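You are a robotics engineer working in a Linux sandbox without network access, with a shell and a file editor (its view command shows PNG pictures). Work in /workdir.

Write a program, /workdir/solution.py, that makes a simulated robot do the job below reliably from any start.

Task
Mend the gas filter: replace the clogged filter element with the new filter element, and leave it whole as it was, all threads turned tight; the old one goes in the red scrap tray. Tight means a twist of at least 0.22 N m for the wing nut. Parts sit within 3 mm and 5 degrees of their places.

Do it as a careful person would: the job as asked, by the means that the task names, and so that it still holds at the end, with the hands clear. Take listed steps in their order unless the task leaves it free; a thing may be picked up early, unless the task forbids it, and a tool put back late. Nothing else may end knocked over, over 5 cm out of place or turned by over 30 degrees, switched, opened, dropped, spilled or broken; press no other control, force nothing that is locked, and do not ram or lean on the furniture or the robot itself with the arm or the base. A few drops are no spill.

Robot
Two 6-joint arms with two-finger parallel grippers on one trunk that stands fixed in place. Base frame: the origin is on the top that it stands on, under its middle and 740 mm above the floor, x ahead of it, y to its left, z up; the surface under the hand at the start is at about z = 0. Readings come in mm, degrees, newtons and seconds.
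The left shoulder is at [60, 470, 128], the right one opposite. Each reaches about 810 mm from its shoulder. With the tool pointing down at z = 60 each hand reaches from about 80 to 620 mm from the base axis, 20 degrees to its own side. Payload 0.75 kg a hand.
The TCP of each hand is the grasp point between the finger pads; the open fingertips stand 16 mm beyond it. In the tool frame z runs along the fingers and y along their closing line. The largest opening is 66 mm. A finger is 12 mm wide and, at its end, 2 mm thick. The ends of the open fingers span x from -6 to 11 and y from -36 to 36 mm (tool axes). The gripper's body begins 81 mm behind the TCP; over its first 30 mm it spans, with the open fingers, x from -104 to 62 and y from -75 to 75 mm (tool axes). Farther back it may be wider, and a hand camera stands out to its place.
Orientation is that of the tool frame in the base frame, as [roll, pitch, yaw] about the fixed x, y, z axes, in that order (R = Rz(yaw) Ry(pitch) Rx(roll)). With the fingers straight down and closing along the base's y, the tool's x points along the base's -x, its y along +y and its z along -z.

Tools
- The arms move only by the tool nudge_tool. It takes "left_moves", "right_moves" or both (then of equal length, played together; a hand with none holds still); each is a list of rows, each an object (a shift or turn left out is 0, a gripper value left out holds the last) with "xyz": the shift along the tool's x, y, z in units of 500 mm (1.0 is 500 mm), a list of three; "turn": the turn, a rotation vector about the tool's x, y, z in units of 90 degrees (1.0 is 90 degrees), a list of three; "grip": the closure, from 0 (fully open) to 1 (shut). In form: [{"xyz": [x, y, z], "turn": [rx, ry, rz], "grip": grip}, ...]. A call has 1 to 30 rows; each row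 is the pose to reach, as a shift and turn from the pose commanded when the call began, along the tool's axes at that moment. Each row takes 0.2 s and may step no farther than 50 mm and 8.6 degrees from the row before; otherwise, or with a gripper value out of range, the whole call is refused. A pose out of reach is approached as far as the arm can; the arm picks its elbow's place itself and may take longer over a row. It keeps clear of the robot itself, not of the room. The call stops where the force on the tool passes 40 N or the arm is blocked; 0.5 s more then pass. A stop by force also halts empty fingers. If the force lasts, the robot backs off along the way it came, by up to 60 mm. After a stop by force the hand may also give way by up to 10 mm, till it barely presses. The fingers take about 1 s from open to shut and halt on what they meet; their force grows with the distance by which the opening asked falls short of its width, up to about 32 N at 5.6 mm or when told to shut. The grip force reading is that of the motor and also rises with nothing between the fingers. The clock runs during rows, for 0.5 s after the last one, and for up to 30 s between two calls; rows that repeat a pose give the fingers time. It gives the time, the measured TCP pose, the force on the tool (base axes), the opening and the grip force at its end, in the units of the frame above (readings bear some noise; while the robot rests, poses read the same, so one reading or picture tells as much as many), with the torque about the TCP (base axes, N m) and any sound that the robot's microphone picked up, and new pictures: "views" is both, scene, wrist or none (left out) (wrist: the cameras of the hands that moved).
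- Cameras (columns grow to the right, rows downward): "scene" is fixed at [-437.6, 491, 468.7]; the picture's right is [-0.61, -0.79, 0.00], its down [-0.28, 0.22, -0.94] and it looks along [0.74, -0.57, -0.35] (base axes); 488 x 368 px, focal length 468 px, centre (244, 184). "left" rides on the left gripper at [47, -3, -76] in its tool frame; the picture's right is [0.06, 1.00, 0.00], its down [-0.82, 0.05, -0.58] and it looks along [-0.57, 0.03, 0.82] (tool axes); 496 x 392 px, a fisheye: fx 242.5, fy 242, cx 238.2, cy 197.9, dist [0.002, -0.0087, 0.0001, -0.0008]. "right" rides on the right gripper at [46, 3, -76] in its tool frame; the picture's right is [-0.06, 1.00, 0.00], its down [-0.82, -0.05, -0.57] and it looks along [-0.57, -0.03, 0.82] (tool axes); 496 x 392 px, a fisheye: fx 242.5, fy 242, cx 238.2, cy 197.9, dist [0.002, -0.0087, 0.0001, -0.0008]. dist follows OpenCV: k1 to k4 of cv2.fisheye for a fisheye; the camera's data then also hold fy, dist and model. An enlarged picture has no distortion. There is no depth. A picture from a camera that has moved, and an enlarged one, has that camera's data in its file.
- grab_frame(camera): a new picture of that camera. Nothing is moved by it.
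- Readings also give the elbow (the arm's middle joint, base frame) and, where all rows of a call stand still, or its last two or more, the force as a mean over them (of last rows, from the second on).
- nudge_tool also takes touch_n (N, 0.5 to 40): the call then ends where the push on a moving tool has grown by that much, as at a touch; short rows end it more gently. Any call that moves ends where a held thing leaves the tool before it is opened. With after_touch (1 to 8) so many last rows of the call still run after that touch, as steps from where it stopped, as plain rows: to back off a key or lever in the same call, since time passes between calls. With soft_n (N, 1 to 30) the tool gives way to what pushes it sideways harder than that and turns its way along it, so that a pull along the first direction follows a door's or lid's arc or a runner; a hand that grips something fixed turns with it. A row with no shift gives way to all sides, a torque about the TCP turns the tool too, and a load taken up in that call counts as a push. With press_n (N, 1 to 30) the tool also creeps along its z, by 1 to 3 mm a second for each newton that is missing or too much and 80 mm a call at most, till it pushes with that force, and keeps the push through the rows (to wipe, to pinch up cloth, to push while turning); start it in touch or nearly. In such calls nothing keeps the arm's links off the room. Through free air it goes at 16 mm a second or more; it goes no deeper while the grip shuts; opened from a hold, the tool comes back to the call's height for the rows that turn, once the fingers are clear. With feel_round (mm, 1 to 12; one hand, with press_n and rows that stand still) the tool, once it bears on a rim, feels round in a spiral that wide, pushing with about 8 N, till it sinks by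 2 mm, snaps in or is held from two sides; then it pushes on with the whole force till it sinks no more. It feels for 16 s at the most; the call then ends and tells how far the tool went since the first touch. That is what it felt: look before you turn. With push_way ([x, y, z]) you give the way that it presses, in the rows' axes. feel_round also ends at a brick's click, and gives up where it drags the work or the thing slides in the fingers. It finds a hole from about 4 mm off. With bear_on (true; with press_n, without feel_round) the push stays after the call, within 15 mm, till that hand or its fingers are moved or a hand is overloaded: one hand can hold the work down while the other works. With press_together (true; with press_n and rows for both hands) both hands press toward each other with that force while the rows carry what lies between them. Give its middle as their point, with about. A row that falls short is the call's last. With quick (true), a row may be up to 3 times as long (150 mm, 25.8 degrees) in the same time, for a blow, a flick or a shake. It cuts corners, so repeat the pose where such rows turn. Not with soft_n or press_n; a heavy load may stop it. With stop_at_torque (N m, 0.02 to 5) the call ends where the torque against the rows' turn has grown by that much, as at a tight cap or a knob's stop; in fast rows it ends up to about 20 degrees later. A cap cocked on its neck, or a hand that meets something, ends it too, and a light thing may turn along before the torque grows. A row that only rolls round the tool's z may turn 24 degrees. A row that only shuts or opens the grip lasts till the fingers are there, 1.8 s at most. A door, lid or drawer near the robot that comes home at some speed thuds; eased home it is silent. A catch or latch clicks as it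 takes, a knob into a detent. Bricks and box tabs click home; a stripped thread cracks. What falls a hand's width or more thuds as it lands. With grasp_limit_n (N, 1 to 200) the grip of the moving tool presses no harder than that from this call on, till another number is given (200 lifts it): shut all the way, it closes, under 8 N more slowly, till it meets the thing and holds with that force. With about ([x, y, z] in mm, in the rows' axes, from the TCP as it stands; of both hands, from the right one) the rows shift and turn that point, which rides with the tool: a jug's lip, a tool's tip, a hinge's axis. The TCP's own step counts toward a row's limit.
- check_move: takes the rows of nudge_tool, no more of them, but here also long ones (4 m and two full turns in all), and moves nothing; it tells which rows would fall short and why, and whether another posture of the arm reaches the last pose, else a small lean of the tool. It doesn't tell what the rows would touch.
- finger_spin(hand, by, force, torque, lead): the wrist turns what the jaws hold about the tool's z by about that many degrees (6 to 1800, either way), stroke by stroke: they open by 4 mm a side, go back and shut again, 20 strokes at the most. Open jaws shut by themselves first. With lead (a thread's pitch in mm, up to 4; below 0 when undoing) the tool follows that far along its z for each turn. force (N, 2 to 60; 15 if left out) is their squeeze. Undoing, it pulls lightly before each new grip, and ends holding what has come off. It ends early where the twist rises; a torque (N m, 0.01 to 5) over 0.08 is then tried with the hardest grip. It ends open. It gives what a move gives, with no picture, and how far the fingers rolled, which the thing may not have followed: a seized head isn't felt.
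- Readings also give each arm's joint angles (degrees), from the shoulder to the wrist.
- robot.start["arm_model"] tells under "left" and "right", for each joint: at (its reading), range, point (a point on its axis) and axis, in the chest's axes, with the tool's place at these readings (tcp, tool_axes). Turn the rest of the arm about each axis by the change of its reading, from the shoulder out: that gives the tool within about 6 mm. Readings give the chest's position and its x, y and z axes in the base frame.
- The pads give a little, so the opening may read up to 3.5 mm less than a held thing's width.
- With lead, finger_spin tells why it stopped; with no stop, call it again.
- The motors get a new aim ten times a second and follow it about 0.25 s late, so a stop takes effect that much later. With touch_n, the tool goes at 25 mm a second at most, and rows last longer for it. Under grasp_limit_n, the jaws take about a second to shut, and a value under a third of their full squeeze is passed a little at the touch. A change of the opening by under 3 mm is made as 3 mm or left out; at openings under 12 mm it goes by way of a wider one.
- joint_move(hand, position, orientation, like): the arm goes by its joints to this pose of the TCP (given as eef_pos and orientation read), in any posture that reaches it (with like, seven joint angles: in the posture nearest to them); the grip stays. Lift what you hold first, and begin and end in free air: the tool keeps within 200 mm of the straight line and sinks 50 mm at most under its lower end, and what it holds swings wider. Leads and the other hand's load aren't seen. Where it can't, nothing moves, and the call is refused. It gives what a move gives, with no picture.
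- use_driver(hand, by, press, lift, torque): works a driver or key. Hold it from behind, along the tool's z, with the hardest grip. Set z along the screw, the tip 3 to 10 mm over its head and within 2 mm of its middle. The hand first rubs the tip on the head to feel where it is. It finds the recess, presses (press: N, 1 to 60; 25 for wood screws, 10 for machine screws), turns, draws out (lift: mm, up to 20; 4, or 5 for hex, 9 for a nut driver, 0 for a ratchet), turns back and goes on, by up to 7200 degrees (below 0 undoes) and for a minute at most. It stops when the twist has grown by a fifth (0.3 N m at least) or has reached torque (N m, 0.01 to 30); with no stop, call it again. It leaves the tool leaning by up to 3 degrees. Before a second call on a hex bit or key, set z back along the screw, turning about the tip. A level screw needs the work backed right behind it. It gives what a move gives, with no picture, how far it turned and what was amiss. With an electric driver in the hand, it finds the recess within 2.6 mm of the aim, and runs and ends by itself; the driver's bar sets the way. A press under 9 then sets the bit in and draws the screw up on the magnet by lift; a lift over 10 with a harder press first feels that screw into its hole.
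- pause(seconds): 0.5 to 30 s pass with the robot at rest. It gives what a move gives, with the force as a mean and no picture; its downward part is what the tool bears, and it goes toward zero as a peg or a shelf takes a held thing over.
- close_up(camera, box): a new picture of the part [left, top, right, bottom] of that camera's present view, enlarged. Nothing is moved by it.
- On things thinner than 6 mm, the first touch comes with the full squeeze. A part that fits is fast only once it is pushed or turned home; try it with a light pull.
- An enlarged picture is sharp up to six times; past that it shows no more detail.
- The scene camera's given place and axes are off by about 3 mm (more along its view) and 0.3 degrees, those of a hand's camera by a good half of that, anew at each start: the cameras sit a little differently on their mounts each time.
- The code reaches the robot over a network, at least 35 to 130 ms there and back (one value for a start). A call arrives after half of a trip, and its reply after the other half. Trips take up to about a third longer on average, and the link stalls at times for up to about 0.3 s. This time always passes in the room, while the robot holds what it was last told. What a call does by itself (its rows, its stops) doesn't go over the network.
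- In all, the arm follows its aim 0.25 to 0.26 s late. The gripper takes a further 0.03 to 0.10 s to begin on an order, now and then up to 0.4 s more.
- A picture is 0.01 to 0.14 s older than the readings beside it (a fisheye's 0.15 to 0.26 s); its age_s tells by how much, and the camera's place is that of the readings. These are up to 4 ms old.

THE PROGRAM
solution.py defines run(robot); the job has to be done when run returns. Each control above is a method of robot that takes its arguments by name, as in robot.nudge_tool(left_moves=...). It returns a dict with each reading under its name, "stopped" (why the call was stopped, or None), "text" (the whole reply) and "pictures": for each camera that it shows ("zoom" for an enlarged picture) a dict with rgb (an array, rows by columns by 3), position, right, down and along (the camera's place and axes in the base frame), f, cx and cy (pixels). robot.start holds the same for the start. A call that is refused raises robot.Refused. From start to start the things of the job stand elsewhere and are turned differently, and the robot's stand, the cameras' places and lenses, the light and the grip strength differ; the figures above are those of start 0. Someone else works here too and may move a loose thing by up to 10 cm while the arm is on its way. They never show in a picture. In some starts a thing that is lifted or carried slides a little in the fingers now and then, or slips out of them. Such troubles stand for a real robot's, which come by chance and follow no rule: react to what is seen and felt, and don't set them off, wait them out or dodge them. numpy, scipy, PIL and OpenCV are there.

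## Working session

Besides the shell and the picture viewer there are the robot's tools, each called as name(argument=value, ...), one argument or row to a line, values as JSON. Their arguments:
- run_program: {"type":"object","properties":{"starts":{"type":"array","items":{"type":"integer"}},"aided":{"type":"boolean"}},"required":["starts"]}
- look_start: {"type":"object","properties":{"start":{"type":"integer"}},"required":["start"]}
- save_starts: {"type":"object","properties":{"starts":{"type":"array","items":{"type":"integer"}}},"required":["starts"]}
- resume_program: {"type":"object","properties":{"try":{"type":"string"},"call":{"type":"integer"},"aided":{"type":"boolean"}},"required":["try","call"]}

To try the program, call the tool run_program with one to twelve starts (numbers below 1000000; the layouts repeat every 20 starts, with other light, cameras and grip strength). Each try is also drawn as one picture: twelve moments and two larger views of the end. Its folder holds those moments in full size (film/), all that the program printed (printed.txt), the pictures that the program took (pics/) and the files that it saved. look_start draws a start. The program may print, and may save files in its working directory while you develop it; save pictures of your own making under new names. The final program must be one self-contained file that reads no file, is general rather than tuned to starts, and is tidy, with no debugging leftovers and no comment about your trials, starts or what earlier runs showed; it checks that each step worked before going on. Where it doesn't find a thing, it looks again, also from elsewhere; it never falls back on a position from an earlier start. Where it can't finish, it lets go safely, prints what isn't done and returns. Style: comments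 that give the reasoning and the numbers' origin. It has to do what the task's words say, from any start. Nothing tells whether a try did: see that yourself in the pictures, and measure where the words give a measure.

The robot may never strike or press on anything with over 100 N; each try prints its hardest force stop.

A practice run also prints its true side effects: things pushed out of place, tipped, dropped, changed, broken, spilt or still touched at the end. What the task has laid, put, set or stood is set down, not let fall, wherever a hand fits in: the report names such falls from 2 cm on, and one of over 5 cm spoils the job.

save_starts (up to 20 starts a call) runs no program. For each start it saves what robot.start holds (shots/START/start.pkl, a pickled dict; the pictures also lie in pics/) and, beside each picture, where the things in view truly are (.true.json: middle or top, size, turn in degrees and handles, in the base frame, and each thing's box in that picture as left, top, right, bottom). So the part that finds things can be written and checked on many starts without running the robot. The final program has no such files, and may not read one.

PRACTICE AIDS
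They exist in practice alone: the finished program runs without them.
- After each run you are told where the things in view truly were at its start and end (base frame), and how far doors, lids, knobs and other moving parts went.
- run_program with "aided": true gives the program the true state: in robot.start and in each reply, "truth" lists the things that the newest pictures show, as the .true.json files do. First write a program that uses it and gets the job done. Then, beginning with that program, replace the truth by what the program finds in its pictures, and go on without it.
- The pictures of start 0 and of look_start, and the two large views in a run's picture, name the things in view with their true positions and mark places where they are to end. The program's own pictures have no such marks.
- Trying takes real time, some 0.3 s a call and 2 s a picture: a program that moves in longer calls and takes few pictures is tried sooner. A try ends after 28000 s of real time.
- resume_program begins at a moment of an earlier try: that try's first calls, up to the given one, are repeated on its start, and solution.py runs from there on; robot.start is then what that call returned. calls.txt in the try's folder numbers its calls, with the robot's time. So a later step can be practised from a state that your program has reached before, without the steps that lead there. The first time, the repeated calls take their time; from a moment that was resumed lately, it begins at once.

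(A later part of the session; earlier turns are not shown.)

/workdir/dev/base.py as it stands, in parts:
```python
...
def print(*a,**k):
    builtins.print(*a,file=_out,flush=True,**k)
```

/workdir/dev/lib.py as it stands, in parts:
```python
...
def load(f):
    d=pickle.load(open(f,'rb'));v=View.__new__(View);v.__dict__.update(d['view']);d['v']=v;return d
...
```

```bash
cd /workdir && cat src/10_geometry.py src/20_vision.py src/30_shapes.py; cat dev/head.py dev/tail.py dev/main.py build.sh
```

```text
import copy

import cv2
import numpy as np
from scipy import ndimage
from scipy.spatial.transform import Rotation

# ---------------------------------------------------------------- geometry
# Lengths are in mm and angles in degrees throughout.

DOWN = np.diag([-1.0, 1.0, -1.0])   # tool axes with the fingers straight down, closing along y
UP = np.array([0.0, 0.0, 1.0])


def rotation(vector):
    return Rotation.from_rotvec(np.radians(vector)).as_matrix()


def rotvec(matrix):
    return np.degrees(Rotation.from_matrix(matrix).as_rotvec())


def about_z(angle):
    return rotation([0, 0, angle])


def wrap(angle, period=360):
    return (angle + period / 2) % period - period / 2


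def upright(yaw):
    """Tool axes with the fingers straight down, turned counter-clockwise by yaw."""
    return about_z(yaw) @ DOWN


def yaw_of(axes):
    """The yaw of a hand that points down."""
    return np.degrees(np.arctan2(-axes[1, 0], -axes[0, 0]))


def lean_of(axes):
    """How far the fingers are from pointing straight down."""
    return angle_between(axes[:, 2], -UP)


def swing(a, b):
    """The shortest turn that takes the unit vector a to b."""
    axis = np.cross(a, b)
    return rotation(axis / (np.linalg.norm(axis) + 1e-9) * angle_between(a, b))


def angle_between(a, b):
    return np.degrees(np.arctan2(np.linalg.norm(np.cross(a, b)), np.dot(a, b)))


def ramp(x, zero, one):
    return np.clip((x - zero) / (one - zero), 0, 1)


def at_height(point, z):
    return np.array([point[0], point[1], z], float)


def apart(a, b):
    """Distance as seen from above."""
    return np.linalg.norm((np.asarray(a) - b)[..., :2], axis=-1)


def ring(r, z, x=0, y=0, n=48):
    a = np.arange(n) * 2 * np.pi / n
    return np.c_[x + r * np.cos(a), y + r * np.sin(a), np.full(n, float(z))]


def cylinder(r, z0, z1, x=0, y=0, n=48):
    return np.r_[ring(r, z0, x, y, n), ring(r, z1, x, y, n)]


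def box(x0, x1, y0, y1, z0, z1):
    return np.array([[x, y, z] for x in (x0, x1) for y in (y0, y1) for z in (z0, z1)], float)


def rounded_box(x0, x1, y0, y1, z0, z1, r):
    ball = np.concatenate([ring(r * np.cos(a), r * np.sin(a), n=8) for a in np.radians([-80, -40, 0, 40, 80])])
    return (box(x0 + r, x1 - r, y0 + r, y1 - r, z0 + r, z1 - r)[:, None] + ball).reshape(-1, 3)


# ---------------------------------------------------------------- pictures

TABLE_RGB = np.array([80.0, 120.0, 122.0])   # each picture is scaled till the teal top reads this

# Linear colour mixes that fall across an edge; being linear, blur does not shift their steepest point.
CUES = {'teal': (-1, .5, .5), 'yellow': (.5, .5, -1), 'green': (-.5, 1, -.5), 'red': (1, -.5, -.5),
        'light': (1 / 3, 1 / 3, 1 / 3)}
CUES.update({'-' + name: tuple(-x for x in mix) for name, mix in list(CUES.items())})


def colour(names, rgb):
    """How well (0 to 1) pixels match one of the named colours. Hues are shares of the brightness,
    so that shade does not change them; 'yellow' also takes in brass and wood."""
    r, g, b = rgb[..., 0], rgb[..., 1], rgb[..., 2]
    mean = (r + g + b) / 3
    s = mean + 10
    tests = {
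        'teal': lambda: ramp((np.minimum(g, b) - r) / s, .10, .22) * ramp(np.abs(g - b) / s, .25, .15),
        'yellow': lambda: (ramp((np.minimum(r, g) - b) / s, .15, .32) * ramp((r - g) / s, -.1, 0)
                           * ramp((r - g) / s, .65, .5)),
        'green': lambda: ramp((g - np.maximum(r, b)) / s, .08, .2),
        'red': lambda: ramp((r - g) / s, .35, .6) * ramp((g - b) / s, .35, .2),
        'grey': lambda: ramp((rgb.max(-1) - rgb.min(-1)) / s, .25, .12) * ramp(mean, 38, 55),
        'brown': lambda: ramp((r - b) / s, .08, .18) * ramp((r - g) / s, .55, .4) * ramp(mean, 125, 100),
        'dark': lambda: ramp(mean, 60, 40),
        'any': lambda: np.ones_like(mean),
    }
    return np.max([1 - tests[n[1:]]() if n[0] == '-' else tests[n]() for n in names.split()], axis=0)


class View:
    """A picture, balanced on the table's colour, and the pose of its camera."""

    def __init__(self, picture, gain=(1, 1, 1)):
        self.pos = np.array(picture['position'], float)
        u, _, vt = np.linalg.svd(np.c_[picture['right'], picture['down'], picture['along']])
        self.axes = u @ vt
        self.f = np.array([picture['f'], picture.get('fy', picture['f'])])
        self.centre = np.array([picture['cx'], picture['cy']]) - 0.5   # pixel middles lie on whole numbers here
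        self.dist = picture['dist'] if picture.get('model') == 'fisheye' else None
        rgb = picture['rgb'].astype(np.float32)
        few = rgb[::3, ::3]
        table = colour('teal', few) > 0.5
        self.gain = TABLE_RGB / np.median(few[table], axis=0) if table.mean() > 0.05 else np.array(gain)
        self.rgb = (rgb * self.gain).astype(np.float32)
        self.size = np.array(rgb.shape[1::-1])

    def moved(self, change, pivot):
        """The same picture with its camera shifted by change[:3] and turned by change[3:] about pivot."""
        other, turn = copy.copy(self), rotation(change[3:6])
        other.pos, other.axes = pivot + change[:3] + turn @ (self.pos - pivot), turn @ self.axes
        return other

    def _bend(self, angle):
        return 1 + sum(k * angle ** (2 * i + 2) for i, k in enumerate(self.dist))

    def project(self, points):
        d = (np.atleast_2d(points) - self.pos) @ self.axes
        if self.dist is None:
            return self.centre + self.f * d[:, :2] / np.maximum(d[:, 2:], 1e-3)
        r = np.hypot(d[:, 0], d[:, 1]) + 1e-9
        angle = np.minimum(np.arctan2(r, d[:, 2]), 1.5)
        return self.centre + self.f * d[:, :2] * (angle * self._bend(angle) / r)[:, None]

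    def scale(self, point):
        """Pixels a mm at that point."""
        return self.f[0] / np.linalg.norm(point - self.pos)

    def rays(self, pixels):
        x = (np.atleast_2d(pixels) - self.centre) / self.f
        if self.dist is None:
            d = np.c_[x, np.ones(len(x))]
        else:
            angle = bent = np.linalg.norm(x, axis=1) + 1e-9
            for _ in range(5):
                angle = bent / self._bend(angle)
            d = np.c_[x * (np.sin(angle) / bent)[:, None], np.cos(angle)]
        return (d / np.linalg.norm(d, axis=1)[:, None]) @ self.axes.T

    def on_plane(self, pixels, z):
        d = self.rays(pixels)
        return self.pos + d * ((z - self.pos[2]) / np.minimum(d[:, 2], -1e-3))[:, None]

    def shows(self, pixels, margin=3):
        inside = ((pixels >= margin) & (pixels <= self.size - 1 - margin)).all(-1)
        if self.dist is not None:   # the fisheye's circle ends at about 1 rad from its axis
            inside &= np.linalg.norm((pixels - self.centre) / self.f, axis=-1) < 0.98
        return inside

    def sample(self, pixels):
        flat = pixels.reshape(-1, 2).astype(np.float32)
        padded = np.r_[flat, np.zeros((-len(flat) % 1000, 2), np.float32)].reshape(-1, 1000, 2)
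        rgb = cv2.remap(self.rgb, padded, None, cv2.INTER_LINEAR)
        return rgb.reshape(-1, 3)[:len(flat)].reshape(pixels.shape[:-1] + (3,))

    def match(self, names, points):
        """How well the picture shows that colour at each of these points in space (0 outside it)."""
        pixels = self.project(points.reshape(-1, 3))
        return (colour(names, self.sample(pixels)) * self.shows(pixels)).reshape(points.shape[:-1])

    def blobs(self, mask, least=12):
        """The pixels (column, row) of each connected patch of the mask, the largest first."""
        labels, _ = ndimage.label(mask)
        found = [np.argwhere(labels[where] == k + 1)[:, ::-1] + [where[1].start, where[0].start]
                 for k, where in enumerate(ndimage.find_objects(labels))]
        return sorted((b for b in found if len(b) >= least), key=len, reverse=True)


class Edges:
    """Where a picture shows the outline of a convex solid, searched within `reach` pixels of where it
    is expected. An edge counts only with the right colours on both sides, which rules out hidden stretches."""

    def __init__(self, view, solid, inside, outside, cue, reach):
        self.a, self.b, self.share = self._outline(view, solid)
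        points = self.points(solid)
        pixels = view.project(points)
        along = view.project(points + (solid[self.b] - solid[self.a]) * 1e-3) - pixels
        along /= np.linalg.norm(along, axis=1)[:, None] + 1e-12
        self.normal, self.pixels, self.weight = np.c_[along[:, 1], -along[:, 0]], pixels, np.zeros(len(pixels))
        seen = view.shows(pixels)
        self.expected = int(seen.sum())
        if not self.expected:
            self._keep(seen)
            return
        steps = np.arange(-2 * (reach + 4), 2 * (reach + 4) + 1) / 2   # half-pixel steps, outward
        profile = np.mean([view.sample((pixels + along * k)[:, None] + self.normal[:, None] * steps[:, None])
                           for k in (-1, 0, 1)], axis=0)
        fall = profile[:, 6:-10] - profile[:, 10:-6] + 0.5 * (profile[:, 7:-9] - profile[:, 9:-7])
        fall = np.sqrt((fall ** 2).mean(-1)) if cue == 'any' else fall @ np.array(CUES[cue])
        gate = (ndimage.uniform_filter1d(colour(inside, profile), 3, axis=1)[:, 3:-13]
                * ndimage.uniform_filter1d(colour(outside, profile), 3, axis=1)[:, 13:-3])
        steps = steps[8:-8]
        score = fall * gate * (1 - 0.3 * (steps / reach) ** 2)
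        row, k, last = np.arange(len(pixels)), score.argmax(1), len(steps) - 1
        for _ in range(3):   # the gate may pull the best score off the steepest point: climb to it
            near = np.clip(k[:, None] + [-1, 0, 1], 0, last)
            k = near[row, fall[row[:, None], near].argmax(1)]
        good = seen & (k > 0) & (k < last) & (score.max(1) > 8)   # 8: above the cameras' grain
        k = np.clip(k, 1, last - 1)
        left, top, right = fall[row, k - 1], fall[row, k], fall[row, k + 1]
        offset = steps[k] + 0.25 * np.clip((left - right) / np.minimum(left - 2 * top + right, -1e-6), -1, 1)
        self.pixels, self.weight = pixels + self.normal * offset[:, None], np.minimum(score.max(1) / 20, 1)
        self._keep(good)

    @staticmethod
    def _outline(view, solid):
        """Points 4 pixels apart round the silhouette, each as two corners and a share of the way between."""
        d = solid - view.pos
        ahead = d.mean(0) / np.linalg.norm(d.mean(0))
        right = np.cross(view.axes[:, 1], ahead)
        right /= np.linalg.norm(right)
        flat = np.c_[d @ right, d @ np.cross(ahead, right)] / np.maximum(d @ ahead, 1)[:, None]
        a = cv2.convexHull((flat * 1000).astype(np.float32), returnPoints=False)[:, 0]
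        b = np.roll(a, -1)
        length = np.clip(np.linalg.norm(view.project(solid[b]) - view.project(solid[a]), axis=1), 1e-6, 1500)
        start = np.r_[0, np.cumsum(length)]
        place = np.arange(2, start[-1], 4)
        k = np.searchsorted(start, place, side='right') - 1
        return a[k], b[k], ((place - start[k]) / length[k])[:, None]

    def _keep(self, which):
        for name in ('a', 'b', 'share', 'pixels', 'normal', 'weight'):
            setattr(self, name, getattr(self, name)[which])

    def points(self, solid):
        return solid[self.a] * (1 - self.share) + solid[self.b] * self.share

    def misses(self, view, solid):
        return ((view.project(self.points(solid)) - self.pixels) * self.normal).sum(1)


class Fit:
    """Fits the numbers x so that model outlines lie on a picture's edges, from coarse to fine.
    scene(x) lists (view, solid, colour inside, colour outside, cue); x is held to its start within sigma."""

    def __init__(self, scene, start, sigma, reaches):
        start, prior = np.array(start, float), np.diag(1 / np.array(sigma, float) ** 2)
        x = start.copy()
        for reach in reaches:
            edges = [Edges(*part, reach) for part in scene(x)]
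            weight = np.concatenate([e.weight for e in edges])

            def misses(y):
                return np.concatenate([e.misses(*part[:2]) for e, part in zip(edges, scene(y))])

            for round_ in range(4):
                miss = misses(x)
                if round_ % 2 == 0:
                    slope = np.stack([(misses(x + 0.01 * unit) - miss) / 0.01 for unit in np.eye(len(x))], 1)
                width = max(0.6, 0.6 * reach / (round_ + 1))   # edges much farther off are something else's
                w = weight / (1 + (miss / width) ** 2) ** 2 / max(width, 1) ** 2
                self.information = slope.T @ (slope * w[:, None]) + prior
                x -= np.linalg.solve(self.information, slope.T @ (w * miss) + prior @ (x - start))
        self.x, self.edges, self.parts = x, edges, scene(x)
        # An edge is hit within 1.2 pixels or, from close by, within the 0.3 mm that the shapes are good to.
        self.hits = np.array([(np.abs(e.misses(view, solid)) < max(1.2, 0.3 * view.scale(solid[0]))).sum()
                              for e, (view, solid, *_) in zip(edges, self.parts)])
        self.shares = self.hits / np.maximum([e.expected for e in edges], 1)
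        self.spread = np.sqrt(np.diag(np.linalg.inv(self.information)))


def placed(view, shape, origin, axes=np.eye(3)):
    """The parts of a shape, put at that pose, as Fit takes them."""
    return [(view, solid @ axes.T + origin, *colours) for solid, *colours in shape]


# ---------------------------------------------------------------- the things
# Each shape lists convex solids with the colours inside and outside their outline and the cue of that edge.
# Sizes are measured from enlarged pictures, to about 0.2 mm.

# The fixed valve: origin on the table under the stud, y toward the green coil.
VALVE = [(box(-50, 50, -75, 125, 0, 4.4), 'grey dark', 'teal', '-teal'),                        # plate
         (cylinder(6.3, 79.9, 85.1, 0, 72.3, n=6), 'yellow', 'green', 'red'),                   # coil's nut
         (cylinder(28.8, 45, 60.5), 'yellow', 'grey dark teal', 'yellow'),                      # cup
         (box(-19.5, 19.5, -30.7, 97.5, 20.8, 45.8), 'yellow', 'grey dark teal', 'yellow'),     # body
         (rounded_box(-16.9, 16.9, 55.6, 89.2, 46, 79.5, 3.4), 'green', 'grey dark', 'green')]  # coil
VALVE += [(cylinder(6.35, 4.4, 6.2, x, y, n=24), 'yellow', 'grey dark', 'yellow')               # bolts' washers
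          for x in (-37.1, 37.1) for y in (-60.05, 110.4)]

CUP_FLOOR, BOWL_TOP, NUT_SEAT, STUD_TOP = 54, 100, 103, 109   # heights over the table
PEG_FOOT, PEG_TOP = 21, 25                                      # the same on the washer's stand

TIP = 16     # the fingertips stand this far beyond the TCP
PAD_X = 3.5  # and their middle lies this far along the tool's x


def finger_shape(opening, length=22):
    """The wedge-shaped ends of both fingers, in the tool frame: 10 mm wide and 1.6 thick at the tip."""
    return [(np.array([[PAD_X + side * (5 + 0.185 * up), sign * (opening / 2 + outer * (1.6 + 0.474 * up)), TIP - up]
                       for up in (0, length) for side in (-1, 1) for outer in (0, 1)]), 'grey dark', 'teal', '-teal')
            for sign in (-1, 1)]


class Thing:
    """How a thing looks and is held, and where it was last seen. Its origin is the middle of its foot.
    marks: rings (colour, radius, height) that pick it out in a wide picture; shape: its outlines, for Fit;
    width: the opening that it is held with; tips: how far over its foot the fingertips go; squeeze: in N;
    seat: the height of its foot in the whole filter; entry: that height when its hole meets the stud."""

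    def __init__(self, name, radius, height, marks, shape, width=0, tips=0, squeeze=0, seat=0, entry=STUD_TOP):
        self.name, self.radius, self.height, self.marks, self.shape = name, radius, height, marks, shape
        self.width, self.tips, self.squeeze, self.seat, self.entry = width, tips, squeeze, seat, entry
        self.place, self.yaw = None, 0.0
        self.tilt = 0.0    # after a fall: its turn about its own y, through its middle
        self.on_stud = self.fallen = False
        self.grip = None   # while it is held: its origin and axes in the tool frame

    def pose(self, place, yaw):
        """Its origin and axes."""
        axes, half = about_z(yaw) @ rotation([0, self.tilt, 0]), UP * self.height / 2
        return place + half - axes @ half, axes


def new_element():
    """Its top shows a yellow ring between two black rims."""
    return Thing('new element', 17, 32, [('yellow', 12.3, 32), ('-yellow', 3, 32), ('teal', 30, 32)],
                 [(ring(15.15, 32), 'yellow', '-yellow', 'yellow'), (ring(9.45, 32), '-yellow', 'yellow', '-yellow'),
                  (cylinder(17, 0, 31.5), '-teal', 'teal', '-teal')], width=32.7, tips=15, squeeze=15, seat=CUP_FLOOR)


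def clogged_element():
    """It is dark all over, so only its silhouette is used."""
    return Thing('clogged element', 17, 32, [('dark brown', 12.3, 32), ('dark brown', 8, 20), ('teal', 32, 16)],
                 [(cylinder(17, 0, 31.5), 'dark brown', 'any', '-light')],
                 width=32.7, tips=15, squeeze=15, seat=CUP_FLOOR)


def wing_nut():
    """Its steel sides mirror the table, so only the faces that look upward are used. The wings lie along x."""
    return Thing('wing nut', 18, 19, [('grey', 5.2, 9), ('teal dark', 1, 9), ('teal', 12, 9)],
                 [(np.r_[ring(7.5, 8.2), ring(6.7, 9)], 'grey', 'teal dark', '-teal'),
                  (ring(3.3, 9), 'any', '-teal', 'any')]
                 + [(box(side * 10.9, side * 16.8, -1.4, 1.4, 19.2, 19.2), '-teal', 'any', 'any') for side in (-1, 1)],
                 width=13.2, tips=1.5, squeeze=200, seat=NUT_SEAT)


def fibre_washer():
    return Thing('washer', 11, 2.5, [('red', 7.5, 2.5), ('-red', 15, 2.5), ('-red', 1, 2.5)],
                 [(cylinder(10.95, 0, 2.4), 'red', '-red', 'red')],
                 width=20.4, tips=-4.5, squeeze=30, seat=BOWL_TOP)


def filter_bowl():
    """Its side mirrors the table too: the rim of its flat roof and the hole in its boss are used."""
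    return Thing('bowl', 24, 46, [('grey', 18, 39), ('grey', 11, 39), ('teal', 31, 39)],
                 [(ring(23.45, 39), 'grey', 'any', 'any'), (ring(3.45, 46), 'any', '-teal', 'any')],
                 width=47.1, tips=20, squeeze=28, seat=CUP_FLOOR, entry=STUD_TOP - 36)


def washer_stand():
    return Thing('washer stand', 35, 25, [('yellow', 19, 12), ('teal', 43, 6)],
                 [(box(-25, 25, -25, 25, 0, 11.7), 'yellow', 'teal', '-teal')])


def scrap_tray():
    return Thing('scrap tray', 85, 30, [], [])


"""Mends the gas filter: takes off wing nut, washer and bowl, puts the clogged element in the scrap tray,
fits the new one, and builds the filter up again with the nut tight.

The right hand does all the work, guided by its own camera. Every place is measured against the valve, which is
bolted down; the same pictures teach the program how far the arm's readings are off. Each step is checked by eye
or by feel, and is begun again from wherever its part then is if it did not work.
"""
def run(robot):
    Job(robot).mend()
def run(robot):
    robot=Spy(robot)
    job=Job(robot);_state['job']=job
    try:
        job.mend()
    except Exception as e:
        log(traceback.format_exc());print('CRASH',repr(e)[:200])
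cd /workdir; cat src/*.py dev/hook.py $1 > solution.py; python3 -m py_compile solution.py
```

```bash
cd /workdir && grep -n -B8 -A12 "Traceback" runs/027_start1/dbg.txt | cut -c1-220 | tail -50; tail -5 runs/027_start1/calls.txt | cut -c1-400; cat dev/hook.py
```

```text
33-[74]   rolled pos [173.24 -53.   121.74] rot [  0.16  -0.48 106.24] F [-1.4 -5.  -0.7] T [ 0.31  0.12 -0.07] w 13.1 33.3 q6 -30.58 t 91.3 
34-[80]   shut on wing nut pos [175.37 -59.34 120.77] rot [ -0.14  -0.06 -74.26] F [0.7 2.9 0.1] T [-0.19  0.09  0.05] w 13.1 33.2 q6 149.35 t 99.1 
35-[81]   rolled pos [173.44 -52.9  121.16] rot [  0.37  -0.36 105.23] F [-0.6 -3.1  0. ] T [ 0.29 -0.16  0.02] w 13.1 33.3 q6 -29.76 t 101.2 
36-[88]   shut on wing nut pos [175.   -58.93 121.06] rot [  0.14  -0.06 -75.27] F [1.6 6.4 1.9] T [-0.28  0.   -0.01] w 13.1 33.3 q6 150.48 t 109.2 
37-[89]   rolled pos [173.84 -53.12 121.95] rot [  0.37  -0.66 104.13] F [-1.5 -0.7 -0.4] T [ 0.24  0.05 -0.05] w 13.1 33.1 q6 -28.64 t 111.3 
38-[94]   shut on wing nut pos [174.92 -58.31 120.48] rot [ -0.19   0.05 -76.06] F [0.6 4.  2.7] T [-0.21  0.03  0.03] w 13.1 33.3 q6 151.16 t 117.7 
39-[95]   rolled pos [173.69 -53.81 120.86] rot [  0.22  -0.23 102.83] F [-0.6 -4.2  0.2] T [ 0.2   0.07 -0.07] w 13.1 33.0 q6 -27.36 t 119.9 
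40-[101]   shut on wing nut pos [175.68 -61.15 120.77] rot [ -0.28  -0.21 -77.46] F [0.9 2.7 0.5] T [-0.03  0.09  0.01] w 13.1 32.7 q6 152.49 t 127.2 
41:[101] Traceback (most recent call last):
42-  File "solution.py", line 1581, in mend
43-    self.see_through(*todo[0][1:])
44-    ~~~~~~~~~~~~~~~~^^^^^^^^^^^^^^
45-  File "solution.py", line 1659, in see_through
46-    return Job.see_through(self,thing,step)
47-           ~~~~~~~~~~~~~~~^^^^^^^^^^^^^^^^^
48-  File "solution.py", line 1544, in see_through
49-    return step()
50-  File "solution.py", line 1568, in <lambda>
51-    todo = [('take the wing nut off', nut, lambda: self.take_off(nut)),
52-                                                   ~~~~~~~~~~~~~^^^^^
53-  File "solution.py", line 1480, in take_off
103 127.4 s grab_frame
104 128.6 s nudge_tool
105 129.5 s nudge_tool
106 131.3 s nudge_tool
107 134.2 s nudge_tool

import os, pickle, time, traceback
from PIL import Image
np.set_printoptions(precision=2, suppress=True, linewidth=220)
_out = open('dbg.txt', 'a') if '_start' in os.path.basename(os.getcwd()) else None
_state = {'n': 0, 'calls': 0, 'job': None, 'truth': None}
def draw_fit(fit, scale=1):
    v0 = fit.parts[0][0]
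    im = cv2.resize(np.clip(v0.rgb, 0, 255).astype(np.uint8), None, fx=scale, fy=scale, interpolation=cv2.INTER_CUBIC)
    for (v, V, *_), e in zip(fit.parts, fit.edges):
        if v.rgb is not v0.rgb: continue
        a, b, t = Edges._outline(v, V)
        for pts, col in ((v.project(V[a] * (1 - t) + V[b] * t), (255, 0, 255)), (e.pixels, (0, 255, 0))):
            for p in pts:
                if np.abs(p).max() < 2000: cv2.circle(im, tuple(int(x) for x in np.round((p + .5) * scale - .5)), 0 if scale < 2 else 1, col, -1)
    return im
def log(*a, fit=None, data=None):
    tag = ''
    if _out and fit is not None:
        os.makedirs('fits', exist_ok=True); _state['n'] += 1
        tag = 'fits/%03d_%s.jpg' % (_state['n'], str(a[0]).split()[0]); Image.fromarray(draw_fit(fit)).save(tag, quality=92)
    if _out and data is not None:
        os.makedirs('data', exist_ok=True); _state['n'] += 1
        t = 'data/%03d_%s.pkl' % (_state['n'], str(a[0]).split()[0]); pickle.dump(data, open(t, 'wb')); tag += ' ' + t
    print('[%d]' % _state['calls'], *[round(float(x), 2) if isinstance(x, (float, np.floating)) else x for x in a], tag, file=_out, flush=True)
class Spy:
    def __init__(s, robot): s._r = robot; s.start = robot.start; s.Refused = robot.Refused; s.truth = {}; s._take(robot.start)
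    def _take(s, r):
        for t in r.get('truth') or []: s.truth[t['name']] = t
    def __getattr__(s, n):
        f = getattr(s._r, n)
        def g(**k):
            r = f(**k); _state['calls'] += 1; s._take(r)
            extra = [l for l in r.get('text', '').split('\n') if not l.startswith(('clock', 'left_', 'right_', 'chest', 'right joints', 'left joints')) and 'f, cx and cy' not in l and 'stops so far' not in l and l.strip()]
            if r.get('stopped') or (extra and n not in ('grab_frame', 'close_up')): log('  >>', n, r.get('stopped'), extra)
            return r
        return g
def show(h, tag=''):
    log(tag, 'pos', h.pos, 'rot', rotvec(h.axes @ DOWN.T), 'F', h.force, 'T', h.torque, 'w', h.opening, h.reply.get('right_gripper_force'), 'q6', h.q[5], 't', h.reply['clock'])
def side(robot, P, half=25, names=()):
    v = View(robot.start['pictures']['scene']); u = v.project(P)[0]
    r = robot.close_up(camera='scene', box=[int(u[0] - half * 1.33), int(u[1] - half), int(u[0] + half * 1.33), int(u[1] + half)])
    for t in r.get('truth') or []:
        if any(n in t['name'] for n in names): log('   truth', t['name'], t.get('centre'), 'yaw', t['yaw'], 'tilt', t.get('tilt'), t.get('foot_top_z'))
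def keep_data(view, extra=None):
    j = _state['job']
    return dict(view=view.__dict__, extra=extra, pos=j.hand.pos, axes=j.hand.axes, opening=j.hand.opening, stud=j.stud, valve_axes=j.valve_axes, truth=dict(j.robot.truth))
def peek(job, thing=None):
    if not job.robot.truth: return
    P = job.hand.read_pos + job.hand.read_axes @ [0, 0, 20]
    v = View(job.robot.start['pictures']['scene']); u = np.clip(v.project(P)[0], 45, v.size - 45)
    r = job.robot.close_up(camera='scene', box=[int(u[0] - 40), int(u[1] - 30), int(u[0] + 40), int(u[1] + 30)])
    job.robot.grab_frame(camera='right')
    for t in job.robot.truth.values():
        key = (t.get('centre'), t['yaw'], t.get('tilt'))
        if _state.get(t['name']) != key: log('      truth', t['name'], t.get('centre'), 'yaw', t['yaw'], 'tilt', t.get('tilt'), t.get('foot_top_z'))
        _state[t['name']] = key
```

```bash
cd /workdir && sed -n '/put the new element/,$p' runs/027_start9/dbg.txt | cut -c1-200 | head -70
```

```text
[409] ===== put the new element in 
[417] measure new element [  35.19 -162.38   -2.78    4.08] [ 1.18 -2.34  0.33] [9 4 9] [0.06 0.05 0.05] [0.23 0.1  0.85 5.93] fits/100_measure.jpg data/101_measure.pkl
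[417]   spot [  34.89 -165.06    0.  ] 1.0 
[417]   spot [266.83 -94.77   0.  ] 0.34 
[419] measure new element [  37.82 -164.91   -3.99    2.45] [ 2.93  0.15 -3.99] [136  85 142] [1.   1.   0.87] [0.04 0.02 0.16 1.19] fits/102_measure.jpg data/103_measure.pkl
[420]   >> check_move None ['every row is in reach'] 
[420] best_pose -0.0 lean 0.0 score 35.0 35.0 
[424] measure new element [  37.82 -164.91   -3.99    2.45] [0. 0. 0.] [0 0 0] [0. 0. 0.] [ 3.   3.   1.2 20. ] fits/104_measure.jpg data/105_measure.pkl
[430] measure new element [  37.82 -164.91   -3.99    2.45] [0. 0. 0.] [0 0 0] [0. 0. 0.] [ 6.   6.   1.2 20. ] fits/106_measure.jpg data/107_measure.pkl
[435] survey 0  data/108_survey.pkl
[439] survey 1  data/109_survey.pkl
[439]   spot [ 284.4  -330.23    0.  ] 0.32 
[441] measure new element [ 285.33 -330.57    0.02   10.79] [ 0.93 -0.34  0.02] [ 0  0 11] [0.   0.   0.08] [ 0.8   0.8   1.19 12.32] fits/110_measure.jpg data/111_measure.pkl
[444] survey 2  data/112_survey.pkl
[444]   spot [ 280.89 -333.74    0.  ] 0.34 
[446] measure new element [ 283.87 -332.64    0.05    5.4 ] [2.99 1.11 0.05] [0 0 9] [0.   0.   0.06] [0.59 1.06 1.19 9.64] fits/113_measure.jpg data/114_measure.pkl
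[450] survey 3  data/115_survey.pkl
[450]   spot [ -60.   -154.51    0.  ] 0.48 
[452] measure new element [ -62.56 -153.21   -3.4     4.34] [-2.56  1.3  -3.4 ] [ 96  60 143] [1.   1.   0.98] [0.24 0.03 0.31 1.66] fits/116_measure.jpg data/117_measure.pkl
[458] measure new element [ -62.78 -153.77   -3.64    1.85] [-0.22 -0.56 -0.24] [ 5 14  3] [0.04 0.16 0.02] [0.2  0.08 0.82 7.29] fits/118_measure.jpg data/119_measure.pkl
[458]   spot [ -60.   -161.54    0.  ] 1.0 
[460] measure new element [ -57.2  -159.87   -5.07    6.48] [ 2.8   1.68 -5.07] [136  85 126] [1.   1.   0.76] [0.05 0.02 0.16 1.24] fits/120_measure.jpg data/121_measure.pkl
[465] survey 0  data/122_survey.pkl
[465]   spot [ 277.37 -323.2     0.  ] 0.33 
[467] measure new element [ 276.26 -324.61    0.03   -4.13] [-1.11 -1.41  0.03] [0 0 7] [0.   0.   0.05] [ 0.49  1.08  1.18 10.85] fits/123_measure.jpg data/124_measure.pkl
[470] survey 1  data/125_survey.pkl
[470]   spot [ 284.4  -330.23    0.  ] 0.35 
[472] measure new element [ 284.82 -330.86    0.02    4.22] [ 0.42 -0.63  0.02] [0 0 9] [0.   0.   0.07] [ 0.98  0.78  1.19 11.21] fits/126_measure.jpg data/127_measure.pkl
[475] survey 2  data/128_survey.pkl
[475]   spot [ 273.86 -333.74    0.  ] 0.37 
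[477] measure new element [ 275.42 -333.99    0.02    4.86] [ 1.57 -0.25  0.02] [0 0 2] [0.   0.   0.01] [ 0.49  0.89  1.2  19.29] fits/129_measure.jpg data/130_measure.pkl
[481] survey 3  data/131_survey.pkl
[481]   spot [ -60. -151.    0.] 0.51 
[483] measure new element [ -62.69 -153.22   -2.89    1.37] [-2.69 -2.22 -2.89] [ 96  60 142] [1.   1.   0.97] [0.25 0.03 0.32 1.61] fits/132_measure.jpg data/133_measure.pkl
[484]   >> check_move None ['every row is in reach'] 
[484] best_pose -0.0 lean 0.0 score 35.0 35.0 
[489] measure new element [ -62.18 -153.4    -3.3    -2.92] [ 0.51 -0.17 -0.41] [ 6 13  4] [0.04 0.14 0.02] [0.18 0.09 0.49 6.8 ] fits/134_measure.jpg data/135_measure.pkl
[495] measure new element [ -62.98 -153.75   -2.81   -0.69] [-0.29 -0.53  0.08] [ 6 14  3] [0.04 0.16 0.02] [0.19 0.08 0.9  7.26] fits/136_measure.jpg data/137_measure.pkl
[495]   spot [ -60.   -161.54    0.  ] 1.0 
[497] measure new element [ -57.37 -159.55   -5.06    6.61] [ 2.63  1.99 -5.06] [135  84 128] [1.   1.   0.78] [0.04 0.02 0.17 1.25] fits/138_measure.jpg data/139_measure.pkl
[503] survey 0  data/140_survey.pkl
[503]   spot [ 277.37 -323.2     0.  ] 0.35 
[505] measure new element [ 276.34 -324.91    0.04   -1.74] [-1.03 -1.71  0.04] [0 0 8] [0.   0.   0.06] [ 0.45  1.04  1.18 11.54] fits/141_measure.jpg data/142_measure.pkl
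[508] survey 1  data/143_survey.pkl
[508]   spot [ 284.4  -330.23    0.  ] 0.37 
[510] measure new element [ 284.63 -330.77    0.02    3.51] [ 0.23 -0.54  0.02] [0 0 8] [0.   0.   0.06] [ 1.15  0.77  1.19 10.12] fits/144_measure.jpg data/145_measure.pkl
[513] survey 2  data/146_survey.pkl
[513]   spot [ 273.86 -333.74    0.  ] 0.37 
[515] measure new element [ 275.86 -333.59    0.02    2.16] [2.   0.15 0.02] [0 0 2] [0.   0.   0.01] [ 0.8   0.44  1.2  19.86] fits/147_measure.jpg data/148_measure.pkl
[519] survey 3  data/149_survey.pkl
[519]   spot [ -60.   -154.51    0.  ] 0.45 
[521] measure new element [ -63.02 -153.24   -3.14    4.41] [-3.02  1.27 -3.14] [ 97  61 143] [1.   1.   0.97] [0.24 0.03 0.31 1.49] fits/150_measure.jpg data/151_measure.pkl
[522]   >> check_move None ['every row is in reach'] 
[522] best_pose -0.0 lean 0.0 score 35.0 35.0 
[528] measure new element [ -62.53 -153.77   -2.9     4.01] [ 0.5  -0.53  0.24] [ 3 15  2] [0.02 0.16 0.01] [0.21 0.08 0.5  6.26] fits/152_measure.jpg data/153_measure.pkl
[534] measure new element [ -63.31 -154.02   -3.17    8.46] [-0.29 -0.78 -0.03] [ 4 14  4] [0.03 0.16 0.02] [0.21 0.09 0.88 8.69] fits/154_measure.jpg data/155_measure.pkl
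[534]   spot [ -60.   -161.54    0.  ] 1.0 
[536] measure new element [ -57.37 -159.7    -5.32    8.5 ] [ 2.63  1.84 -5.32] [138  86 129] [1.   1.   0.78] [0.04 0.02 0.16 1.22] fits/156_measure.jpg data/157_measure.pkl
[541] survey 0  data/158_survey.pkl
[541]   spot [ 277.37 -323.2     0.  ] 0.32 
[543] measure new element [ 276.25 -324.53    0.02    2.93] [-1.12 -1.33  0.02] [0 0 7] [0.   0.   0.05] [ 0.45  1.04  1.18 11.15] fits/159_measure.jpg data/160_measure.pkl
[547] survey 1  data/161_survey.pkl
[547]   spot [ 284.4  -330.23    0.  ] 0.4 
[549] measure new element [ 284.65 -330.95    0.02    4.78] [ 0.25 -0.72  0.02] [ 0  0 10] [0.   0.   0.08] [ 1.05  0.79  1.19 11.15] fits/162_measure.jpg data/163_measure.pkl
[553] survey 2  data/164_survey.pkl
[553]   spot [ 273.86 -333.74    0.  ] 0.37 
[555] measure new element [ 276.19 -333.32    0.03    4.59] [2.33 0.42 0.03] [0 0 2] [0.   0.   0.01] [ 0.65  0.49  1.2  19.77] fits/165_measure.jpg data/166_measure.pkl
[558] survey 3  data/167_survey.pkl
[558]   spot [ -60.   -154.51    0.  ] 0.48 
[560] measure new element [ -62.95 -153.35   -2.98    1.92] [-2.95  1.16 -2.98] [ 97  60 136] [1.   1.   0.93] [0.26 0.03 0.32 1.65] fits/168_measure.jpg data/169_measure.pkl
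```

```bash
cd /workdir && grep -n "MISHAP\|=====\|DROP\|drop" runs/027_start8/dbg.txt | head -30; awk '/put the clogged/{f=1} f' runs/027_start8/dbg.txt | grep -v "^ \|spot\|tray (" | cut -c1-230 | head -60
```

```text
25:[46] ===== take the wing nut off 
75:[164] ===== take the washer off 
93:[205] ===== take the bowl off 
107:[242] ===== put the clogged element in the scrap tray 
113:[262] DROP clogged element 200 foot [196.07 134.63 139.26] rel [-78.85 193.21 139.26] 
114:[262] MISHAP test drop 
124:[276] MISHAP the hand met something on its way 
145:[290] MISHAP the hand did not get where it was sent 
166:[304] MISHAP the hand did not get where it was sent 
187:[318] MISHAP the hand did not get where it was sent 
208:[332] MISHAP the hand did not get where it was sent 
[242] ===== put the clogged element in the scrap tray 
[246] sight [ 0.11 -0.01 -0.04  0.02  0.01 -0.05] [245  30  45  23  29  18  17  11   0] [0.14 0.17 0.1  0.06 0.06 0.03] fits/041_sight.jpg
[251]   shut on clogged element pos [277.31 -57.96  85.31] rot [-0.02  0.08 -0.06] F [-1.1 -2.6  0.1] T [ 0.11 -0.15 -0.01] w 33.3 14.3 q6 62.9 t 306.1 
[258]     [-0.22 -0.06  0.5  -0.12  0.06  0.6 ] [161] [-0.26 -0.07  0.56 -0.15  0.19  1.2 ] [164] 
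[258] grip clogged element [-0.22 -0.06  0.5  -0.12  0.06  0.6 ] origin [ 1.44 -0.03 31.81] [161] [0.67] [0.09 0.02 0.12 0.14 0.29 1.27] fits/042_grip.jpg data/043_grip.pkl
[261]   >> nudge_tool None ['right hand out of reach, approached as far as the arm can: row 3 (row 3: the arm is stretched; short by 7.0 mm and 0.0 degrees)'] 
[262] DROP clogged element 200 foot [196.07 134.63 139.26] rel [-78.85 193.21 139.26] 
[262] MISHAP test drop 
[264]       truth clogged filter element [157.0, 180.0, 20.0] yaw -172.0 tilt 180 [4.0, 36.0] 
[265]   recover pos [194.82 126.97 169.54] rot [13.98 -3.84 -0.1 ] F [-0.2 -3.1  2. ] T [0.13 0.07 0.05] w 0.0 23.7 q6 78.11 t 322.1 
[270]       miss 2 [ -0.28 -10.54  -7.4 ] [2.5 9.  5.7] [ 74.26  61.74   0.76  -0.41 116.05 -45.96] 
[271]       miss 3 [ -0.28 -10.55  -7.3 ] [2.9 8.4 5.8] [ 74.26  61.78   0.68  -0.41 116.08 -45.96] 
[272]       miss 4 [ -0.28 -10.55  -7.3 ] [2.2 7.1 6.1] [ 74.26  61.78   0.68  -0.41 116.08 -45.96] 
[273]       miss 5 [ -0.28 -10.55  -7.2 ] [1.7 7.4 5.3] [ 74.26  61.83   0.6   -0.41 116.11 -45.96] 
[274]       miss 6 [ -0.37 -10.53  -7.19] [2.4 7.6 4.9] [ 74.27  61.58   1.13  -0.49 115.91 -45.98] 
[275]       miss 7 [ -0.37 -10.53  -7.09] [2.3 6.3 4.9] [ 74.27  61.63   1.05  -0.49 115.94 -45.98] 
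[276]   >> nudge_tool stopped in row 1 (right hand): the arm was blocked; the commanded pose is now the measured one ['stopped in row 1 (right hand): the arm was blocked; the commanded pose is now the measured one'] 
[276] MISHAP the hand met something on its way 
[279]   >> nudge_tool None ['right hand out of reach, approached as far as the arm can: row 1 (row 1: joint 3 at its end (1 is at the shoulder); short by 3.0 mm and 2.0 degrees)'] 
[281]   >> nudge_tool None ['right hand out of reach, approached as far as the arm can: row 1 (row 1: joint 3 at its end (1 is at the shoulder); short by 13.0 mm and 2.0 degrees)'] 
[282]   >> nudge_tool None ['right hand out of reach, approached as far as the arm can: row 1 (row 1: joint 3 at its end (1 is at the shoulder); short by 13.0 mm and 2.0 degrees)'] 
[282]       miss 2 [ -0.95 -11.8   -3.67] [-1.7 -9.7 -5.2] [ 74.25  61.44   2.17  -0.49 115.15 -46.  ] 
[283]   >> nudge_tool None ['right hand out of reach, approached as far as the arm can: row 1 (row 1: joint 3 at its end (1 is at the shoulder); short by 13.0 mm and 2.0 degrees)'] 
[283]       miss 3 [ -1.15 -12.2   -4.98] [1.3 7.7 3.8] [ 74.24  61.34   2.1   -0.48 115.03 -46.  ] 
[284]   >> nudge_tool None ['right hand out of reach, approached as far as the arm can: row 1 (row 1: joint 3 at its end (1 is at the shoulder); short by 14.0 mm and 2.0 degrees)'] 
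[284]       miss 4 [ -1.14 -12.19  -5.18] [2.4 7.9 2.5] [ 74.24  61.23   2.28  -0.48 114.96 -46.  ] 
[285]   >> nudge_tool None ['right hand out of reach, approached as far as the arm can: row 1 (row 1: joint 3 at its end (1 is at the shoulder); short by 14.0 mm and 2.0 degrees)'] 
[285]       miss 5 [ -1.14 -12.19  -5.38] [2.1 6.8 2.5] [ 74.24  61.12   2.46  -0.48 114.88 -46.  ] 
[286]   >> nudge_tool None ['right hand out of reach, approached as far as the arm can: row 1 (row 1: joint 3 at its end (1 is at the shoulder); short by 15.0 mm and 2.0 degrees)'] 
[286]       miss 6 [ -1.26 -12.22  -5.49] [2.1 6.7 3.2] [ 74.23  61.57   1.52  -0.48 115.24 -46.01] 
[287]   >> nudge_tool None ['right hand out of reach, approached as far as the arm can: row 1 (row 1: joint 3 at its end (1 is at the shoulder); short by 14.0 mm and 2.0 degrees)'] 
[287]       miss 7 [ -1.17 -11.94  -5.6 ] [1.6 5.4 1.9] [ 74.23  61.82   0.97  -0.48 115.54 -46.01] 
[288]   >> nudge_tool None ['right hand out of reach, approached as far as the arm can: row 1 (row 1: joint 3 at its end (1 is at the shoulder); short by 14.0 mm and 2.0 degrees)'] 
[288]       miss 8 [ -1.17 -11.94  -5.7 ] [1.  5.9 1.9] [ 74.23  61.77   1.05  -0.48 115.51 -46.01] 
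[289]   >> nudge_tool None ['right hand out of reach, approached as far as the arm can: row 1 (row 1: joint 3 at its end (1 is at the shoulder); short by 14.0 mm and 2.0 degrees)'] 
[289]       miss 9 [ -1.17 -11.93  -5.9 ] [1.2 5.  1.2] [ 74.23  61.68   1.21  -0.48 115.45 -46.01] 
[290]   >> nudge_tool None ['right hand out of reach, approached as far as the arm can: row 1 (row 1: joint 3 at its end (1 is at the shoulder); short by 14.0 mm and 2.0 degrees)'] 
[290]       miss 10 [ -1.17 -11.93  -6.  ] [ 0.7 -1.2 -0.6] [ 74.23  61.63   1.29  -0.48 115.41 -46.01] 
[290] MISHAP the hand did not get where it was sent 
[293]   >> nudge_tool None ['right hand out of reach, approached as far as the arm can: row 2 (row 2: joint 3 at its end (1 is at the shoulder); short by 7.0 mm and 3.0 degrees)'] 
[295]   >> nudge_tool None ['right hand out of reach, approached as far as the arm can: row 1 (row 1: joint 3 at its end (1 is at the shoulder); short by 17.0 mm and 1.0 degrees)'] 
[296]   >> nudge_tool None ['right hand out of reach, approached as far as the arm can: row 1 (row 1: joint 3 at its end (1 is at the shoulder); short by 17.0 mm and 1.0 degrees)'] 
[296]       miss 2 [ -2.85 -13.8   -8.59] [1.4 6.6 2.2] [ 74.22  61.02   2.03  -0.79 114.43 -45.74] 
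[297]   >> nudge_tool None ['right hand out of reach, approached as far as the arm can: row 1 (row 1: joint 3 at its end (1 is at the shoulder); short by 17.0 mm and 1.0 degrees)'] 
[297]       miss 3 [ -2.75 -13.79  -8.78] [1.2 5.2 1.6] [ 74.23  60.94   2.15  -0.8  114.39 -45.73] 
[298]   >> nudge_tool None ['right hand out of reach, approached as far as the arm can: row 1 (row 1: joint 3 at its end (1 is at the shoulder); short by 17.0 mm and 1.0 degrees)'] 
[298]       miss 4 [ -3.04 -13.48  -5.55] [ -2.4 -12.1  -6.9] [ 74.27  61.     2.69  -1.04 114.28 -45.7 ] 
[299]   >> nudge_tool None ['right hand out of reach, approached as far as the arm can: row 1 (row 1: joint 3 at its end (1 is at the shoulder); short by 16.0 mm and 2.0 degrees)'] 
[299]       miss 5 [ -3.05 -13.39  -5.56] [ -3.3 -10.5  -6.5] [ 74.27  61.11   2.47  -1.04 114.4  -45.71] 
[300]   >> nudge_tool None ['right hand out of reach, approached as far as the arm can: row 1 (row 1: joint 3 at its end (1 is at the shoulder); short by 16.0 mm and 2.0 degrees)'] 
[300]       miss 6 [ -3.05 -13.39  -5.56] [-2.3 -8.9 -7.9] [ 74.27  61.11   2.47  -1.04 114.4  -45.71] 
[301]   >> nudge_tool None ['right hand out of reach, approached as far as the arm can: row 1 (row 1: joint 3 at its end (1 is at the shoulder); short by 16.0 mm and 2.0 degrees)'] 
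[301]       miss 7 [ -3.04 -13.38  -5.65] [-1.8 -8.8 -6. ] [ 74.27  61.05   2.56  -1.04 114.36 -45.7 ] 
[302]   >> nudge_tool None ['right hand out of reach, approached as far as the arm can: row 1 (row 1: joint 3 at its end (1 is at the shoulder); short by 16.0 mm and 2.0 degrees)'] 
[302]       miss 8 [ -3.04 -13.38  -5.65] [-2.9 -8.5 -5.7] [ 74.27  61.05   2.56  -1.04 114.36 -45.7 ] 
[303]   >> nudge_tool None ['right hand out of reach, approached as far as the arm can: row 1 (row 1: joint 3 at its end (1 is at the shoulder); short by 16.0 mm and 2.0 degrees)'] 
[303]       miss 9 [ -3.04 -13.38  -5.75] [-2.1 -8.4 -6.6] [ 74.27  61.     2.66  -1.04 114.32 -45.7 ] 
[304]   >> nudge_tool None ['right hand out of reach, approached as far as the arm can: row 1 (row 1: joint 3 at its end (1 is at the shoulder); short by 15.0 mm and 2.0 degrees)'] 
[304]       miss 10 [ -3.04 -13.38  -5.85] [-2.6 -7.3 -6.2] [ 74.27  60.94   2.75  -1.04 114.28 -45.7 ] 
[304] MISHAP the hand did not get where it was sent 
```

```bash
cd /workdir && python3 - <<'E'
import glob,json
import numpy as np
rows={}
for s in range(20):
    fs=glob.glob(f'shots/{s}/**/*scene*.true.json',recursive=True)
    if not fs: print(s,'none'); continue
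    T=json.load(open(fs[0]))
    T=T if isinstance(T,list) else T.get('things',T)
    print(s,[(t['name'][:10],[int(v) for v in (t.get('centre') or t.get('top'))[:2]]) for t in T if any(k in t['name'] for k in ('new','tray','stand','wing'))])
E
cat dev/t_drop.py | head -70
```

```text
0 [('new filter', [367, -25]), ('wing nut', [270, -60]), ('red scrap ', [159, 147]), ('washer sta', [330, -300])]
1 [('new filter', [173, -227]), ('wing nut', [170, -60]), ('washer sta', [230, -300]), ('red scrap ', [102, 165])]
2 [('new filter', [169, -346]), ('wing nut', [220, -160]), ('washer sta', [280, -400])]
3 [('new filter', [308, -163]), ('wing nut', [270, -60]), ('red scrap ', [316, 162]), ('washer sta', [330, -300])]
4 [('new filter', [158, -249]), ('wing nut', [170, -110]), ('washer sta', [230, -350])]
5 [('new filter', [89, -261]), ('wing nut', [220, -60]), ('washer sta', [280, -300]), ('red scrap ', [121, 240])]
6 [('new filter', [92, -67]), ('wing nut', [220, -110]), ('washer sta', [280, -350]), ('red scrap ', [125, 181])]
7 [('new filter', [180, -336]), ('wing nut', [170, -160]), ('washer sta', [230, -400])]
8 [('new filter', [323, -218]), ('wing nut', [270, -60]), ('red scrap ', [155, 174]), ('washer sta', [330, -300])]
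9 [('new filter', [41, -159]), ('wing nut', [220, -110]), ('washer sta', [280, -350])]
10 [('new filter', [186, -286]), ('wing nut', [270, -160]), ('washer sta', [330, -400])]
11 [('new filter', [72, -127]), ('wing nut', [270, -60]), ('red scrap ', [175, 186]), ('washer sta', [330, -300])]
12 [('new filter', [264, -180]), ('wing nut', [170, -160]), ('washer sta', [230, -400])]
13 [('new filter', [366, -23]), ('wing nut', [270, -60]), ('red scrap ', [212, 194]), ('washer sta', [330, -300])]
14 [('new filter', [227, -148]), ('wing nut', [270, 40]), ('washer sta', [330, -200]), ('red scrap ', [139, 223])]
15 [('new filter', [145, -307]), ('wing nut', [220, -160]), ('washer sta', [280, -400])]
16 [('new filter', [224, -190]), ('wing nut', [270, -60]), ('washer sta', [330, -300]), ('red scrap ', [169, 193])]
17 [('new filter', [107, -307]), ('wing nut', [270, -160]), ('washer sta', [330, -400])]
18 [('new filter', [321, -61]), ('wing nut', [220, -110]), ('washer sta', [280, -350]), ('red scrap ', [117, 151])]
19 [('new filter', [211, -302]), ('wing nut', [220, -160]), ('washer sta', [280, -400])]
import re
_S=int(re.search(r'start(\d+)',os.getcwd()).group(1))
class T(Job):
    """Practice only: lets the held part fall once in each chosen step."""
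    done=set();stepname=''
    def see_through(self,thing,step):
        self.k=getattr(self,'k',-1)+1
        return Job.see_through(self,thing,step)
    def bare_place_for_test(self):
        return self.bare_place()
    def close_on(self,thing):
        ok=Job.close_on(self,thing);d=LIFT.get(_S,{}).get(self.k)
        if ok and d and not (thing is self.nut and thing.on_stud) and ('l',self.k) not in self.done:
            self.done.add(('l',self.k));hand=self.hand;thing.on_stud=False
            z=hand.pos[2]+d;xy=hand.pos.copy()
            while hand.pos[2]<z-3: hand.step(at_height(xy,min(z,hand.pos[2]+15)),hand.axes,5)
            hand.set_opening(min(66,thing.width+8));hand.set_opening(0)
            log('DROP lift',thing.name,d,hand.opening);raise Lost('test drop')
        return ok
    def cross_to(self,point,axes):
        plan=PLANS.get(_S,{})
        if self.held and self.k in plan and self.k not in self.done and apart(point,self.foot())>60:
            self.done.add(self.k);d=plan[self.k];hand=self.hand
            if d<0:
                place=self.bare_place_for_test()
                hand.go(*self.pose(place+UP*55,upright(-d)@rotation([0,62,0]),self.held.grip[0]),within=5)
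                try: hand.set_opening(66)
                except Lost: pass
                hand.go(hand.pos+UP*70,hand.axes,within=6);hand.go(hand.pos+UP*20,upright(-d),within=6)
                hand.set_opening(0)
                log('DROP lay',self.held.name,place);raise Lost('test drop')
            a,b=(self.foot(),point) if apart(self.foot(),self.stud)<apart(point,self.stud) else (point,self.foot())
            u=at_height(b-a,0);u/=np.linalg.norm(u);way=at_height(point-self.foot(),0);way/=np.linalg.norm(way)
            Job.cross_to(self,at_height(a+u*d-way*(12 if d>8 else 0),0),hand.axes)
            s=hand.read_axes.T@way*(8 if d>8 else 0)/500
            try: hand.nudge([{'xyz':list(s*k),'grip':0.0} for k in range(1,4)])
            except Lost: pass
            hand.set_opening(0)
            log('DROP',self.held.name,d,'foot',self.foot(),'rel',self.valve_axes.T@(self.foot()-self.stud))
            raise Lost('test drop')
        return Job.cross_to(self,point,axes)
def run(robot):
    robot=Spy(robot)
    job=T(robot);_state['job']=job
    try:
        job.mend()
    except Exception as e:
        log(traceback.format_exc());print('CRASH',repr(e)[:200])
PLANS={4:{3:-90,4:-60},9:{3:70,4:40},10:{3:40},11:{3:100,4:60},12:{3:170},8:{3:200}}
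LIFT={1:{1:6,2:12,3:15,4:15,5:15,6:5,7:15},2:{1:12,2:25,3:30,4:40,5:40,6:12,7:40},3:{1:18,2:33,3:45,4:70,5:70,6:25,7:70},
5:{2:45,3:60,4:100,5:100,6:60,7:100},6:{1:3,2:6,3:8,4:6,5:8,6:3,7:5},7:{2:60,3:22,5:25,6:40,7:25}}
```

```bash
cd /workdir && cat > solution.py <<'E'
def run(robot):
    for pace in (22.5,16,12):
        ok=[]
        for k,off in enumerate((3,4,4.5,5,5.2,5.5,6,7,7.5,8,9,10,12)):
            s=1 if k%2 else -1
            try:
                robot.nudge_tool(right_moves=[{'turn':[0,0,s*pace/90]}],about=[off,0,0]); ok.append((off,1))
            except robot.Refused as e:
                ok.append((off,0)); msg=str(e)
        print(pace,ok)
    print(msg)
E
```

```text
(no output)
```

run_program(
  starts=[0],
  aided=true,
)

```text
start 0: the program ran to its end; ended at 19 s after 39 calls; force stops 0; side effects: none; picture: runs/028_start0/film.png
truly, at the start (base frame, mm): new filter element middle [367.0, -25.0, 16.0], turned 37.0 degrees; filter bowl middle [270.0, -60.0, 77.0], turned -90.0 degrees; red fibre washer middle [270.0, -60.0, 101.0], turned -90.0 degrees; wing nut middle [270.0, -60.0, 112.0], turned -90.0 degrees; scrap top [159.0, 147.0, 4.0], turned -82.0 degrees; red scrap tray middle [159.0, 147.0, 15.0], turned -82.0 degrees; washer stand middle [330.0, -300.0, 13.0], turned -90.0 degrees; leaflet middle [546.0, 30.0, 133.0], turned -78.0 degrees
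truly, at the end (base frame, mm): new filter element middle [367.0, -25.0, 16.0], turned 37.0 degrees; filter bowl middle [270.0, -60.0, 77.0], turned -90.0 degrees; red fibre washer middle [270.0, -60.0, 101.0], turned -90.0 degrees; wing nut middle [270.0, -60.0, 112.0], turned -90.0 degrees; scrap top [159.0, 147.0, 4.0], turned -82.0 degrees; red scrap tray middle [159.0, 147.0, 15.0], turned -82.0 degrees; washer stand middle [330.0, -300.0, 13.0], turned -90.0 degrees; leaflet middle [546.0, 30.0, 133.0], turned -78.0 degrees
22.5 [(3, 1), (4, 1), (4.5, 1), (5, 1), (5.2, 0), (5.5, 0), (6, 0), (7, 0), (7.5, 0), (8, 0), (9, 0), (10, 0), (12, 0)]
16 [(3, 1), (4, 1), (4.5, 1), (5, 1), (5.2, 1), (5.5, 1), (6, 1), (7, 1), (7.5, 0), (8, 0), (9, 0), (10, 0), (12, 0)]
12 [(3, 1), (4, 1), (4.5, 1), (5, 1), (5.2, 1), (5.5, 1), (6, 1), (7, 1), (7.5, 1), (8, 1), (9, 1), (10, 0), (12, 0)]
row 1 steps farther than a row can; nothing moved
```

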